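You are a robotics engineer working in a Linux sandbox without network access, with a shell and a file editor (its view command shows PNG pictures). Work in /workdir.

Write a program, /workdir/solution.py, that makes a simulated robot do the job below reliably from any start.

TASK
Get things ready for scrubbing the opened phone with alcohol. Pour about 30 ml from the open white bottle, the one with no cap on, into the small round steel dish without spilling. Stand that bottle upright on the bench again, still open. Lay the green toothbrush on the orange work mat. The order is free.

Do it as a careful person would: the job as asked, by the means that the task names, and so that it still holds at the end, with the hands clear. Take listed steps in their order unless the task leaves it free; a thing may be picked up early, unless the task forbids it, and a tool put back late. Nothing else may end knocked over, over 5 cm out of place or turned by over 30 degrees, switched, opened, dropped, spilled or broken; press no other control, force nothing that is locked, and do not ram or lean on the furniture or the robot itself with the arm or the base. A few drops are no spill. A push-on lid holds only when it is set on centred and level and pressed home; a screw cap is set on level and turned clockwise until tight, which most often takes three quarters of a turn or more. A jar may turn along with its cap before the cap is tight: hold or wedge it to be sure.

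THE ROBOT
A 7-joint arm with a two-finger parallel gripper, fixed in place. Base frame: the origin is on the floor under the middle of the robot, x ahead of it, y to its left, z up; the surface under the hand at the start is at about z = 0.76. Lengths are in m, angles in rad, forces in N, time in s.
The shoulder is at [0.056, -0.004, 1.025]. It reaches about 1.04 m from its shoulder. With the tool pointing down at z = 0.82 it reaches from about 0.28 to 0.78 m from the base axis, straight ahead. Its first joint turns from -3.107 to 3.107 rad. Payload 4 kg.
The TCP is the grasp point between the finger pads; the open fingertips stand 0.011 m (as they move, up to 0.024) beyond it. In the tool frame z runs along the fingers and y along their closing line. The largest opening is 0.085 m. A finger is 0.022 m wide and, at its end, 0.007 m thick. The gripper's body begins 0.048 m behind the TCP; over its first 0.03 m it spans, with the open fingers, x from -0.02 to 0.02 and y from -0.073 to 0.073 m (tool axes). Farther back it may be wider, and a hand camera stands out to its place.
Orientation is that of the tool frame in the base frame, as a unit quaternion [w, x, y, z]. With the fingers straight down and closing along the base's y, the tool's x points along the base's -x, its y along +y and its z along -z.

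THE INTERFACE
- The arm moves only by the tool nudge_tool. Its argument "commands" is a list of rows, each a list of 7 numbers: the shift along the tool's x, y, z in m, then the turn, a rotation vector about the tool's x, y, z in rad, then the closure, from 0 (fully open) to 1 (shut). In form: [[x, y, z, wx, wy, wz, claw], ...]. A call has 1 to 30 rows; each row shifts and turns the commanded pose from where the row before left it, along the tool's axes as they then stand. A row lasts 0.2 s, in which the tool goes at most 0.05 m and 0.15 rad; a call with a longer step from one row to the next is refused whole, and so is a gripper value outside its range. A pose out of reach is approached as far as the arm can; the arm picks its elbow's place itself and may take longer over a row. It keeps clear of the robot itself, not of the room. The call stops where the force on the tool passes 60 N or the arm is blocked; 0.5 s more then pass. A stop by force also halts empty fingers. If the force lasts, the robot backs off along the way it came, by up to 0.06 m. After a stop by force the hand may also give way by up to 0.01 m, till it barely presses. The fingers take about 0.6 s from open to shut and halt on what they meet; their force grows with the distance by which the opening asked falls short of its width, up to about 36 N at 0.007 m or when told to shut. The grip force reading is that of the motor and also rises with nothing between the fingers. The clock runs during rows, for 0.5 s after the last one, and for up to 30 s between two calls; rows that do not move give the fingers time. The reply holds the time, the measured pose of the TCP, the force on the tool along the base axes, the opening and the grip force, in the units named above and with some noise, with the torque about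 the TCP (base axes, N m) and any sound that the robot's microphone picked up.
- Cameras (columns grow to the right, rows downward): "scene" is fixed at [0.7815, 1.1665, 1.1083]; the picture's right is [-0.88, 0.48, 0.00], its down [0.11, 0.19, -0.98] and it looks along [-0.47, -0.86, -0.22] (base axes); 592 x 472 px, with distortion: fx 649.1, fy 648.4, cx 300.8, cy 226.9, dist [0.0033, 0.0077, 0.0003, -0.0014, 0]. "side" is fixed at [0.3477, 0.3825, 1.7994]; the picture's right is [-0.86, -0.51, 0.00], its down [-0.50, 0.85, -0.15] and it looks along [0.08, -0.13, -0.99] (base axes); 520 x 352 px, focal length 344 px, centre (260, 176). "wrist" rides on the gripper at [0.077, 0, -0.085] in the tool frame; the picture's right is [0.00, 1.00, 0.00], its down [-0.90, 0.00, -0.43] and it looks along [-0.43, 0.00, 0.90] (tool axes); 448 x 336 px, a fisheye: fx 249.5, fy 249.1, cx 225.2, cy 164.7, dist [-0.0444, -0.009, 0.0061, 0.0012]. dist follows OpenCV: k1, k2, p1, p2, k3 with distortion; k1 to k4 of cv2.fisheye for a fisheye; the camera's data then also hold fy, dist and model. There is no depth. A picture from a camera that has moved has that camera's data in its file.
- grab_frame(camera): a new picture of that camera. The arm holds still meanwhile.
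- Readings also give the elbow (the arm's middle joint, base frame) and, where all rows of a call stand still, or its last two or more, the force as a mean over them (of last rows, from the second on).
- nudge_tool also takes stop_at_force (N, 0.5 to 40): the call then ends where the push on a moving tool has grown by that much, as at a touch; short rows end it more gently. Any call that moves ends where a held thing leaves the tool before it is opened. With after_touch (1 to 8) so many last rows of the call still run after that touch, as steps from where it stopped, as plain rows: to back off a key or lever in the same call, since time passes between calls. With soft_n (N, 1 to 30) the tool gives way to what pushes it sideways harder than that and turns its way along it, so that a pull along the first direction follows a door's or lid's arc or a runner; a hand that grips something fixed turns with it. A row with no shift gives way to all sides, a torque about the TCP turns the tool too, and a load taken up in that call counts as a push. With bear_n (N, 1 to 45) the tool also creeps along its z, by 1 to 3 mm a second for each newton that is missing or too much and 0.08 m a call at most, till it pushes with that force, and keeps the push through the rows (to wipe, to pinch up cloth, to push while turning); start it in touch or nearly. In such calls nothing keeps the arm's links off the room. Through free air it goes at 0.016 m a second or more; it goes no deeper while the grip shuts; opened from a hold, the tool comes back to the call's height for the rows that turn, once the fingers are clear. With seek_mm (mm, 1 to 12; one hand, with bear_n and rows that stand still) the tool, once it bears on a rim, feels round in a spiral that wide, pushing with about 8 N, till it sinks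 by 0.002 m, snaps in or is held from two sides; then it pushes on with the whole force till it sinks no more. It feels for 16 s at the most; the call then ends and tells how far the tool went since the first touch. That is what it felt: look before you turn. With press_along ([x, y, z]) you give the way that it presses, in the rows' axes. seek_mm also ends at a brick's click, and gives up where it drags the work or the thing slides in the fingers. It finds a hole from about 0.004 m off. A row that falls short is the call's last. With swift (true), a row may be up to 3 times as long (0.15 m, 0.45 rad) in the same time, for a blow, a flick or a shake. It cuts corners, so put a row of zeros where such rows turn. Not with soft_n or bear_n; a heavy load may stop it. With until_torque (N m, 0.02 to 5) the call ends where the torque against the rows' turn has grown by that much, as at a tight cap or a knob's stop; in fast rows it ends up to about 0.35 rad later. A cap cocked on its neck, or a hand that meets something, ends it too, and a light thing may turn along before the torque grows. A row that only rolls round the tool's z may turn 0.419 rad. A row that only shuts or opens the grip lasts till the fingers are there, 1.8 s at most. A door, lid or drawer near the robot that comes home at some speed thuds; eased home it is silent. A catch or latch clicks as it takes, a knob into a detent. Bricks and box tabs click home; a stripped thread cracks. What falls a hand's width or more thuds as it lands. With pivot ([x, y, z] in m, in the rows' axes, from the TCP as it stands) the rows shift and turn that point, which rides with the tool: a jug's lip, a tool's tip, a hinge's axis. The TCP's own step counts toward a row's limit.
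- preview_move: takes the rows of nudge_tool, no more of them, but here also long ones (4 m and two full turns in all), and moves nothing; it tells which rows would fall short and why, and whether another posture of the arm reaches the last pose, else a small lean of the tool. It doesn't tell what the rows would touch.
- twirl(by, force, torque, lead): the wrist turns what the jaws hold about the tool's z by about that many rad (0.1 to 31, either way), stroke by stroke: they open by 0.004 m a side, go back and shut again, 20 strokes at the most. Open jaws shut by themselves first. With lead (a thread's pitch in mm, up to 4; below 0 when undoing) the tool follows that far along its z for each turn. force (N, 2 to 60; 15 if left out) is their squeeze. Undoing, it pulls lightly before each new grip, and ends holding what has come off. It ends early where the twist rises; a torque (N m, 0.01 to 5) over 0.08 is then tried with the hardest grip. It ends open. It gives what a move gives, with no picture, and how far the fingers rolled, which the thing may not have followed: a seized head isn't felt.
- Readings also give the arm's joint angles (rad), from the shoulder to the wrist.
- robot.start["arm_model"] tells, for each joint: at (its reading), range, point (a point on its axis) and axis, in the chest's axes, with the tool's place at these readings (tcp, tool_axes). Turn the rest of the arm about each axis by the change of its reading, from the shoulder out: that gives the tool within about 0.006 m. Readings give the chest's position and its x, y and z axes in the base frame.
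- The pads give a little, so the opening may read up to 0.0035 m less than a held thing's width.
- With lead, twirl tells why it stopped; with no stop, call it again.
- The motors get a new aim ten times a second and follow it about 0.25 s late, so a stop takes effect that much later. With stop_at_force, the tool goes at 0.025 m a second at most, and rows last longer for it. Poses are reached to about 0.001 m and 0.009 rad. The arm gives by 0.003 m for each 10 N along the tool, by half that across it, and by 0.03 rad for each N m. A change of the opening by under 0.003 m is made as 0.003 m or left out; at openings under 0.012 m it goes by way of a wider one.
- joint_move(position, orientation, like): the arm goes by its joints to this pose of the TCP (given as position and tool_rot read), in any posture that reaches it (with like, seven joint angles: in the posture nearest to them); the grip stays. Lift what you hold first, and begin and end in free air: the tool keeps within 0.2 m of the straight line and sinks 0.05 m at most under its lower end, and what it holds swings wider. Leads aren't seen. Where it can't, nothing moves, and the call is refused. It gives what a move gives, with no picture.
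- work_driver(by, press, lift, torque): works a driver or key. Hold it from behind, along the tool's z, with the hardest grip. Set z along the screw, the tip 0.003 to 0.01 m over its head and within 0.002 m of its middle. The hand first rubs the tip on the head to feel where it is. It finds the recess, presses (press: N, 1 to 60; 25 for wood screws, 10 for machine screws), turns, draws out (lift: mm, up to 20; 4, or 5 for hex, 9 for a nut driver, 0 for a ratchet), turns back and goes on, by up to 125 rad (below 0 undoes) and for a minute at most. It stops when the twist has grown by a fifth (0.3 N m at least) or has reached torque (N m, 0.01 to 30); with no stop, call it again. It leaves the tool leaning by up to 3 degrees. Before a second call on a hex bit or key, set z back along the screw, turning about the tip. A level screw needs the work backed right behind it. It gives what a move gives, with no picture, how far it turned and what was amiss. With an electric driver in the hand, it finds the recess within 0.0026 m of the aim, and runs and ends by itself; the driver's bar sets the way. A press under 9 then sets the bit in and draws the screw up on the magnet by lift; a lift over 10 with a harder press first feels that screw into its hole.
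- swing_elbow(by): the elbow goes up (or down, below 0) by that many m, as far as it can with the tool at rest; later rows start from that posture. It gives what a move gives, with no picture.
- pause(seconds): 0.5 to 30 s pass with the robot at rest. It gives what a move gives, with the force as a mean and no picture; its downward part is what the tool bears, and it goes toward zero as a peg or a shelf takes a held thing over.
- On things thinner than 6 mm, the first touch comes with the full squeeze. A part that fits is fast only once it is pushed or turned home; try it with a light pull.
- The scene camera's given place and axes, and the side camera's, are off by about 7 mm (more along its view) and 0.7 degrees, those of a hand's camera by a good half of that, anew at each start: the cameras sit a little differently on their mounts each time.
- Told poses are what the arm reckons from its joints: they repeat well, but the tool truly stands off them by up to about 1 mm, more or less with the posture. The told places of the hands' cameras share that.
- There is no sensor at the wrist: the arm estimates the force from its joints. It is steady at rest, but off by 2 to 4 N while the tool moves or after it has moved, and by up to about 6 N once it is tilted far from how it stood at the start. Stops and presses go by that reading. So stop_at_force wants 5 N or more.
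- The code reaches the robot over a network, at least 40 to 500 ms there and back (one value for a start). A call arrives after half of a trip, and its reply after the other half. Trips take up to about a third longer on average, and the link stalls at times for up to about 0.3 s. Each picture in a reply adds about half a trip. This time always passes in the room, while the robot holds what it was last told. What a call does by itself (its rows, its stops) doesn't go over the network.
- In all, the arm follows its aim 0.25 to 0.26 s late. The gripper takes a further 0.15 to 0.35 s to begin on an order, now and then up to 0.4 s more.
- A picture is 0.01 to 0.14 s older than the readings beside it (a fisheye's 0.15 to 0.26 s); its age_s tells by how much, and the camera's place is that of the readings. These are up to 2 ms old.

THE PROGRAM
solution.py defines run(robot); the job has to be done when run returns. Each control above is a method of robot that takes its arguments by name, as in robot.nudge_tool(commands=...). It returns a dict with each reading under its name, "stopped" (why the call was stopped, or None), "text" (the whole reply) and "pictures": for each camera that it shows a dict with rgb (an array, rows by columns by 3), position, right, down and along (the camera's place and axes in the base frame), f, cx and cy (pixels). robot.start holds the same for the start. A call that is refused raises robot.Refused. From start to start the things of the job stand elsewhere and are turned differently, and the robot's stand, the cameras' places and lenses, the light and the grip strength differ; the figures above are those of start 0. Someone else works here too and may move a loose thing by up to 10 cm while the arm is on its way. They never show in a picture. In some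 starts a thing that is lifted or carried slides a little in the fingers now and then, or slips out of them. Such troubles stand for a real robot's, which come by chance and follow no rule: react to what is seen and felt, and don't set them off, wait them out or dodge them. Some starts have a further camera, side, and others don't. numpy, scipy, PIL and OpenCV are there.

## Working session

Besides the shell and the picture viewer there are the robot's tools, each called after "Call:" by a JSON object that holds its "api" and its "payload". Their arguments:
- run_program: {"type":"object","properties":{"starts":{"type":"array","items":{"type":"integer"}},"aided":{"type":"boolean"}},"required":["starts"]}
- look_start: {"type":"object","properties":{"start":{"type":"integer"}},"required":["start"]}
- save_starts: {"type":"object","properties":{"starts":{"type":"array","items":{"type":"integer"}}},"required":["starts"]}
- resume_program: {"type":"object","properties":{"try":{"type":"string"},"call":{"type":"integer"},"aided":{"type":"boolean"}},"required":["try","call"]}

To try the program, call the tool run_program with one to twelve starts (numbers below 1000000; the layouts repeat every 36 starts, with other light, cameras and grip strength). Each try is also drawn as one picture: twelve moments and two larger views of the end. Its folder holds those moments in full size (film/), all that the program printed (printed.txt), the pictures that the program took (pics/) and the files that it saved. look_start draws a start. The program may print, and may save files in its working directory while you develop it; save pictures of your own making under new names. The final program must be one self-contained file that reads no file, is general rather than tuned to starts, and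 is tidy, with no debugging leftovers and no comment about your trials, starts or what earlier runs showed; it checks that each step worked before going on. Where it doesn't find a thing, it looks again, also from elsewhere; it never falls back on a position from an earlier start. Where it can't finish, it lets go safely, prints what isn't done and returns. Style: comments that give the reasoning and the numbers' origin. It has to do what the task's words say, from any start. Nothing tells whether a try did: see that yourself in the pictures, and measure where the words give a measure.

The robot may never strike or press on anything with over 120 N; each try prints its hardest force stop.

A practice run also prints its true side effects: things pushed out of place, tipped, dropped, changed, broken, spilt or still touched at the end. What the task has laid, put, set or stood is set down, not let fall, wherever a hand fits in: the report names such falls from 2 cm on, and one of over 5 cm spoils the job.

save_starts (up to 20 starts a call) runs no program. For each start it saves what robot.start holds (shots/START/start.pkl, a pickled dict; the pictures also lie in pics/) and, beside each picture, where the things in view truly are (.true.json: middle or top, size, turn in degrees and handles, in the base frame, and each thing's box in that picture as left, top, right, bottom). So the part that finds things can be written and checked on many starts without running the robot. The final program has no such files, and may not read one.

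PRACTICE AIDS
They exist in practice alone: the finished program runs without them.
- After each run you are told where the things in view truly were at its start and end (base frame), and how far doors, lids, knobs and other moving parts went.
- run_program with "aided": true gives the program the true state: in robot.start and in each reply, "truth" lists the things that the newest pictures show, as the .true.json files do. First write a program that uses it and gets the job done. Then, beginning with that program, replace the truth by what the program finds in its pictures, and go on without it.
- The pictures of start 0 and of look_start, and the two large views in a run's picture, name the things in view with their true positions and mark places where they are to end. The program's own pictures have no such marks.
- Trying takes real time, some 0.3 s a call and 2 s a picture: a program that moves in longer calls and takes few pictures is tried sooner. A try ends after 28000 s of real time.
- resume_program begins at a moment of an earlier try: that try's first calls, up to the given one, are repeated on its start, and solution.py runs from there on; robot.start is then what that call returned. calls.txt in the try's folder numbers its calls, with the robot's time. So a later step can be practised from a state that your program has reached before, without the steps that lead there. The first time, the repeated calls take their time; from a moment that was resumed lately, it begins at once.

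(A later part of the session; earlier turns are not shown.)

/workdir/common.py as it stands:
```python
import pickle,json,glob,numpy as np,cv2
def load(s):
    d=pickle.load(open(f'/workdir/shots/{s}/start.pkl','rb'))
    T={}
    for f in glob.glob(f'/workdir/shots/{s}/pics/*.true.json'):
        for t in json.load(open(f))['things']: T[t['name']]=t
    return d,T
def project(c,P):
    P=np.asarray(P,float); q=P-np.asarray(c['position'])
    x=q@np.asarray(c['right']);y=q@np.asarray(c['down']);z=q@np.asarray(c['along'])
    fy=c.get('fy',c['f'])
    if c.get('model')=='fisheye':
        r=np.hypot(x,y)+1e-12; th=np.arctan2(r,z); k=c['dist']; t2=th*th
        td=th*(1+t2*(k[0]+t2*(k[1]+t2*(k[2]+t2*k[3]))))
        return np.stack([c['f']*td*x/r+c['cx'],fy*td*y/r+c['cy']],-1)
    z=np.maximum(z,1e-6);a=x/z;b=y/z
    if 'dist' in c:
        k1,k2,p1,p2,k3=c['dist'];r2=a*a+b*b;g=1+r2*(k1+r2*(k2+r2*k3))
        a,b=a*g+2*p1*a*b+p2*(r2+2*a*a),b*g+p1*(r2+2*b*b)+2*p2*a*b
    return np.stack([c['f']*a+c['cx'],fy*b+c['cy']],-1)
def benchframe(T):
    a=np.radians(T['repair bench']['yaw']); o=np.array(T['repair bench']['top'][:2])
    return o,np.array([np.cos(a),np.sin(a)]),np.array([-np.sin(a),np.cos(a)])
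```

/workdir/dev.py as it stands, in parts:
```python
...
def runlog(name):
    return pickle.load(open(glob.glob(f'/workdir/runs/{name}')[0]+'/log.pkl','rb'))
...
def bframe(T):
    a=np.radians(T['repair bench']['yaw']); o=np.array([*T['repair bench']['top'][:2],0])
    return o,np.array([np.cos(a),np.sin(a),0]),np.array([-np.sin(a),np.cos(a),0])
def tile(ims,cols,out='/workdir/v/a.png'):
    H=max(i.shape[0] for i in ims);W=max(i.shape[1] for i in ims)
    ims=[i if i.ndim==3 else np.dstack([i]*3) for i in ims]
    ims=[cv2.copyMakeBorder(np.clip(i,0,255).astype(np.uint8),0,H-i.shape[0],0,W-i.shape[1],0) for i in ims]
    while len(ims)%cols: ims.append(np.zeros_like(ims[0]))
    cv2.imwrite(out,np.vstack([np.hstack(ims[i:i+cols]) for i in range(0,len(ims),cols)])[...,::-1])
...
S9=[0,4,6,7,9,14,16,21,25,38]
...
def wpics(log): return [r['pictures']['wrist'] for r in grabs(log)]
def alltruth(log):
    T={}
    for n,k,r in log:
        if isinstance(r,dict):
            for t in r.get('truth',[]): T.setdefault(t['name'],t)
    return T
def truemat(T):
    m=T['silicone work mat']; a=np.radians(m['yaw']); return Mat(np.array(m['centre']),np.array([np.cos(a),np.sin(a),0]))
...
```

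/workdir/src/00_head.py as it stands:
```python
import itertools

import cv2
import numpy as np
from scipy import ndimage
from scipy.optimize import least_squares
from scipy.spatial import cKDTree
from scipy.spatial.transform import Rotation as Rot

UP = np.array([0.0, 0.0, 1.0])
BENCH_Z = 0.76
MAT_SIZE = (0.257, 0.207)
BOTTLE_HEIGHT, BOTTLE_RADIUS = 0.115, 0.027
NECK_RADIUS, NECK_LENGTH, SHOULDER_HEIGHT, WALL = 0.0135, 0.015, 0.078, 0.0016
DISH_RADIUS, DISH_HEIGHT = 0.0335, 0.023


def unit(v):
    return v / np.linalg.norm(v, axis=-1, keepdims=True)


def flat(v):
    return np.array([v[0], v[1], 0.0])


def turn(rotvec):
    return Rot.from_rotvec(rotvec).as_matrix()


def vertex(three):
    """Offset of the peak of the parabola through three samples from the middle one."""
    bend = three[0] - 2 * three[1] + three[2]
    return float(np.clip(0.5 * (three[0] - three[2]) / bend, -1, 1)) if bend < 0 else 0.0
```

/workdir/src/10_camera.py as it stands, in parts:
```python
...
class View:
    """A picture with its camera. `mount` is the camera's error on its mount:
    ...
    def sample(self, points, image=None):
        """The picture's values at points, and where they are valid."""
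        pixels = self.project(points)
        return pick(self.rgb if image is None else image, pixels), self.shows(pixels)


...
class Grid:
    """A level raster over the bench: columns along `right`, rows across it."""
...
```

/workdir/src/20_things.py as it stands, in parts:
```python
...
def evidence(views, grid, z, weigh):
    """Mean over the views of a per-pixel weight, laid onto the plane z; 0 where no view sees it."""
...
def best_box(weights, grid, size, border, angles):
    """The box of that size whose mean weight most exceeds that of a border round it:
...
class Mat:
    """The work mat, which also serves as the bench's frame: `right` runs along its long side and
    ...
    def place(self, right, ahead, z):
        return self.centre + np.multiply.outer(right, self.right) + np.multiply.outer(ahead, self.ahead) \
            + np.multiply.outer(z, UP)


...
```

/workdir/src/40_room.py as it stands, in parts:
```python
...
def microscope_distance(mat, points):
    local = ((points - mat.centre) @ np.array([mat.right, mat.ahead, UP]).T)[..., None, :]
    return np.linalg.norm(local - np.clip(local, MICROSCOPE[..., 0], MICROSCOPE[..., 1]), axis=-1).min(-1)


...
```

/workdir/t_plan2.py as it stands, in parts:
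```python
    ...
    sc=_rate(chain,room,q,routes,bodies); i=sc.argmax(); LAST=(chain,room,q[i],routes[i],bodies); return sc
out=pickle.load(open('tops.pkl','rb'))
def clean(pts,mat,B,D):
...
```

View /workdir/v/a.png

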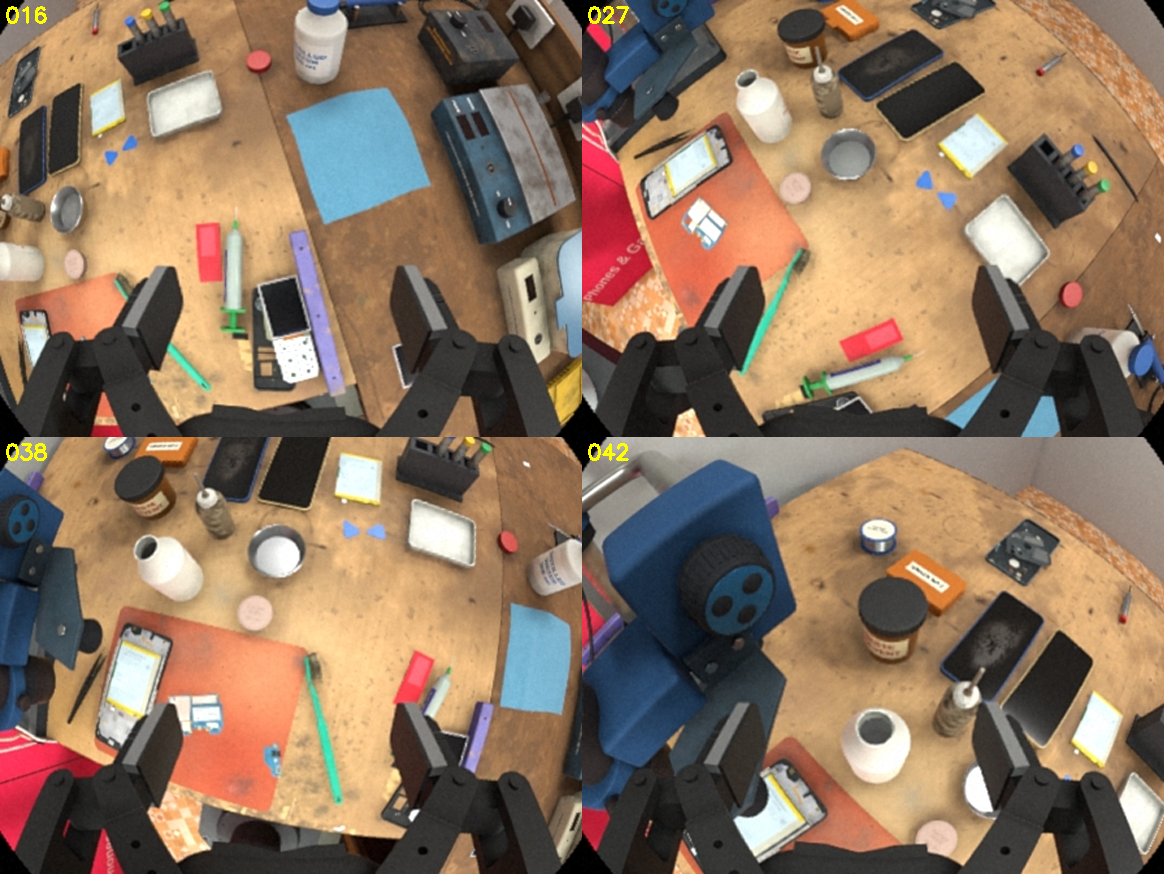

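```bash
cd /workdir && python - <<'E'
exec(open('dev.py').read())
from common import load
print({load(s)[1]['repair bench']['top'][2] for s in range(40)})
out=pickle.load(open('tops.pkl','rb'))
for s,(pts,c,r,B,D) in out.items():
    mat=Mat(c,r); k=(microscope_distance(mat,pts)>.035)&(pts[:,2]<.76+.135); pts=pts[k]
    n=cKDTree(pts).query_ball_point(pts,.007,return_length=True)
    L=(pts-mat.centre)@np.array([mat.right,mat.ahead,UP]).T
    rs=np.hypot(L[:,0]+.023,L[:,1]-.226); rb=np.linalg.norm((pts-B)[:,:2],axis=1)
    print(s,len(pts),[(m,(n>=m).sum(),round(rs[(n>=m)&(rs<.05)&(rb>.045)].max(),3),round(L[(n>=m)&(rs<.03),2].max()-.76,3),round(rb[(n>=m)&(rb<.06)&(rs>.035)].max(),3)) for m in (1,15,30,50)].__repr__().replace('np.float64','').replace('np.int64',''))
E
```

```text
{0.76}
0 20049 [(1, (20049), (0.045), (0.125), (0.051)), (15, (17055), (0.026), (0.095), (0.034)), (30, (9798), (0.025), (0.09), (0.034)), (50, (3520), (0.022), (0.09), (0.032))]
4 21082 [(1, (21082), (0.039), (0.13), (0.047)), (15, (18019), (0.029), (0.095), (0.037)), (30, (10653), (0.026), (0.095), (0.035)), (50, (4095), (0.024), (0.09), (0.034))]
6 12702 [(1, (12702), (0.035), (0.095), (0.059)), (15, (9902), (0.023), (0.095), (0.034)), (30, (5231), (0.022), (0.09), (0.033)), (50, (1602), (0.019), (0.085), (0.03))]
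7 19948 [(1, (19948), (0.05), (0.13), (0.04)), (15, (16915), (0.05), (0.095), (0.035)), (30, (10129), (0.05), (0.095), (0.034)), (50, (3425), (0.023), (0.09), (0.034))]
9 19446 [(1, (19446), (0.047), (0.13), (0.036)), (15, (16479), (0.026), (0.095), (0.034)), (30, (9677), (0.026), (0.09), (0.033)), (50, (4163), (0.024), (0.09), (0.032))]
14 19605 [(1, (19605), (0.048), (0.125), (0.041)), (15, (16617), (0.026), (0.09), (0.037)), (30, (10253), (0.024), (0.09), (0.034)), (50, (5229), (0.022), (0.09), (0.033))]
16 20879 [(1, (20879), (0.043), (0.09), (0.052)), (15, (17582), (0.032), (0.09), (0.036)), (30, (10542), (0.029), (0.09), (0.035)), (50, (4867), (0.026), (0.09), (0.035))]
21 18535 [(1, (18535), (0.05), (0.13), (0.055)), (15, (14497), (0.05), (0.09), (0.036)), (30, (8766), (0.05), (0.09), (0.035)), (50, (4902), (0.022), (0.09), (0.033))]
25 21509 [(1, (21509), (0.045), (0.125), (0.034)), (15, (18290), (0.028), (0.125), (0.033)), (30, (10918), (0.027), (0.095), (0.033)), (50, (4947), (0.025), (0.09), (0.033))]
38 20642 [(1, (20642), (0.05), (0.13), (0.057)), (15, (17432), (0.05), (0.1), (0.035)), (30, (9908), (0.026), (0.095), (0.033)), (50, (3763), (0.024), (0.095), (0.031))]
```

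```bash
cd /workdir && cat >> src/24_stereo.py <<'E'


def tops_of(points):
    """The stereo's points as the tops of obstacles."""
    # Surfaces give 30 to 50 points within 7 mm of each other. Over 0.135 m there is only the microscope's lamp.
    dense = cKDTree(points).query_ball_point(points, 0.007, return_length=True) >= 20
    points = points[dense & (points[:, 2] < BENCH_Z + 0.135)]
    # Thin parts on top, like the flux bottle's needle (0.135 m on a body seen to 0.093 m), are missed.
    return np.c_[points[:, :2], BENCH_Z + 1.45 * (points[:, 2] - BENCH_Z)]
E
cat >> src/20_things.py <<'E'


def find_brush(views, grid):
    """Middle and direction of the toothbrush, or None: the only green thing of its length."""
    green = evidence(views, grid, BENCH_Z + 0.007, is_green)
    contrast, centre, along = best_box(green, grid, (BRUSH_LENGTH - 0.02, 0.008), 0.012, np.radians(range(0, 180, 3)))
    offsets = flat(grid.points()[green > 0.3] - centre)
    offsets = offsets[(np.abs(offsets @ np.cross(UP, along)) < 0.012) & (np.abs(offsets @ along) < BRUSH_LENGTH / 2 + 0.025)]
    if contrast < 0.3:
        return None
    along = np.linalg.svd(offsets - offsets.mean(0), full_matrices=False)[2][0]
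    across = np.cross(UP, along)
    ends = np.percentile(offsets @ along, [0.5, 99.5])
    return flat(centre) + ends.mean() * along + np.mean(offsets @ across) * across, along, np.ptp(ends), contrast
E
sed -i 's/^    return np.array(\[v\[0\], v\[1\], 0.0\])/    return np.asarray(v) * [1.0, 1.0, 0.0]/; s/^DISH_RADIUS, DISH_HEIGHT = 0.0335, 0.023/&\nBRUSH_LENGTH = 0.185/' src/00_head.py
cat > t_br.py <<'E'
exec(open('dev.py').read())
M=pickle.load(open('mounts9.pkl','rb')); ims=[]
for s in S9:
    log=runlog(f'009_start{s}'); P=wpics(log); T=alltruth(log); mat=truemat(T)
    m=M[s]; m=m[0] if isinstance(m,tuple) else m
    V=[View(P[i],m) for i in (0,1,4,7)]
    g=Grid(mat.place(.17,.1,0),(.7,.6),.002,mat.right); t=time.time()
    c,a,l,con=find_brush(V,g); b=T['cleaning toothbrush']; y=np.radians(b['yaw']); d=np.array([np.cos(y),np.sin(y),0]); e=c-flat(b['centre'])
    print(s,'along %.4f across %.4f ang %.1f len %.3f con %.2f %.1fs'%(e@d,e@np.cross(UP,d),np.degrees(np.arcsin(np.cross(d,a)[2]*np.sign(a@d))),l,con,time.time()-t))
    g=Grid(mat.place(.06,0,0),(.4,.26),.00125,mat.right)
    if len(ims)<12: ims+= [V[0].sample(g.points(.762))[0][::-1],255*evidence(V,g,.767,is_green)[::-1],127+127*evidence(V,g,.762,orangeness)[::-1]]
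tile(ims,3)
E
python t_br.py
```

```text
0 along 0.0013 across -0.0021 ang -0.0 len 0.178 con 0.76 0.2s
4 along 0.0017 across -0.0039 ang 0.1 len 0.177 con 0.76 0.2s
6 along 0.0010 across -0.0012 ang -0.1 len 0.175 con 0.77 0.2s
7 along 0.0009 across -0.0035 ang -0.1 len 0.177 con 0.77 0.2s
9 along 0.0001 across -0.0022 ang -0.2 len 0.178 con 0.76 0.2s
14 along 0.0021 across -0.0043 ang -0.1 len 0.174 con 0.72 0.2s
16 along 0.0022 across -0.0019 ang -0.4 len 0.176 con 0.75 0.2s
21 along 0.0008 across -0.0039 ang -0.1 len 0.175 con 0.76 0.2s
25 along 0.0026 across -0.0042 ang 0.0 len 0.177 con 0.77 0.2s
38 along 0.0008 across -0.0029 ang -0.1 len 0.177 con 0.75 0.2s
```

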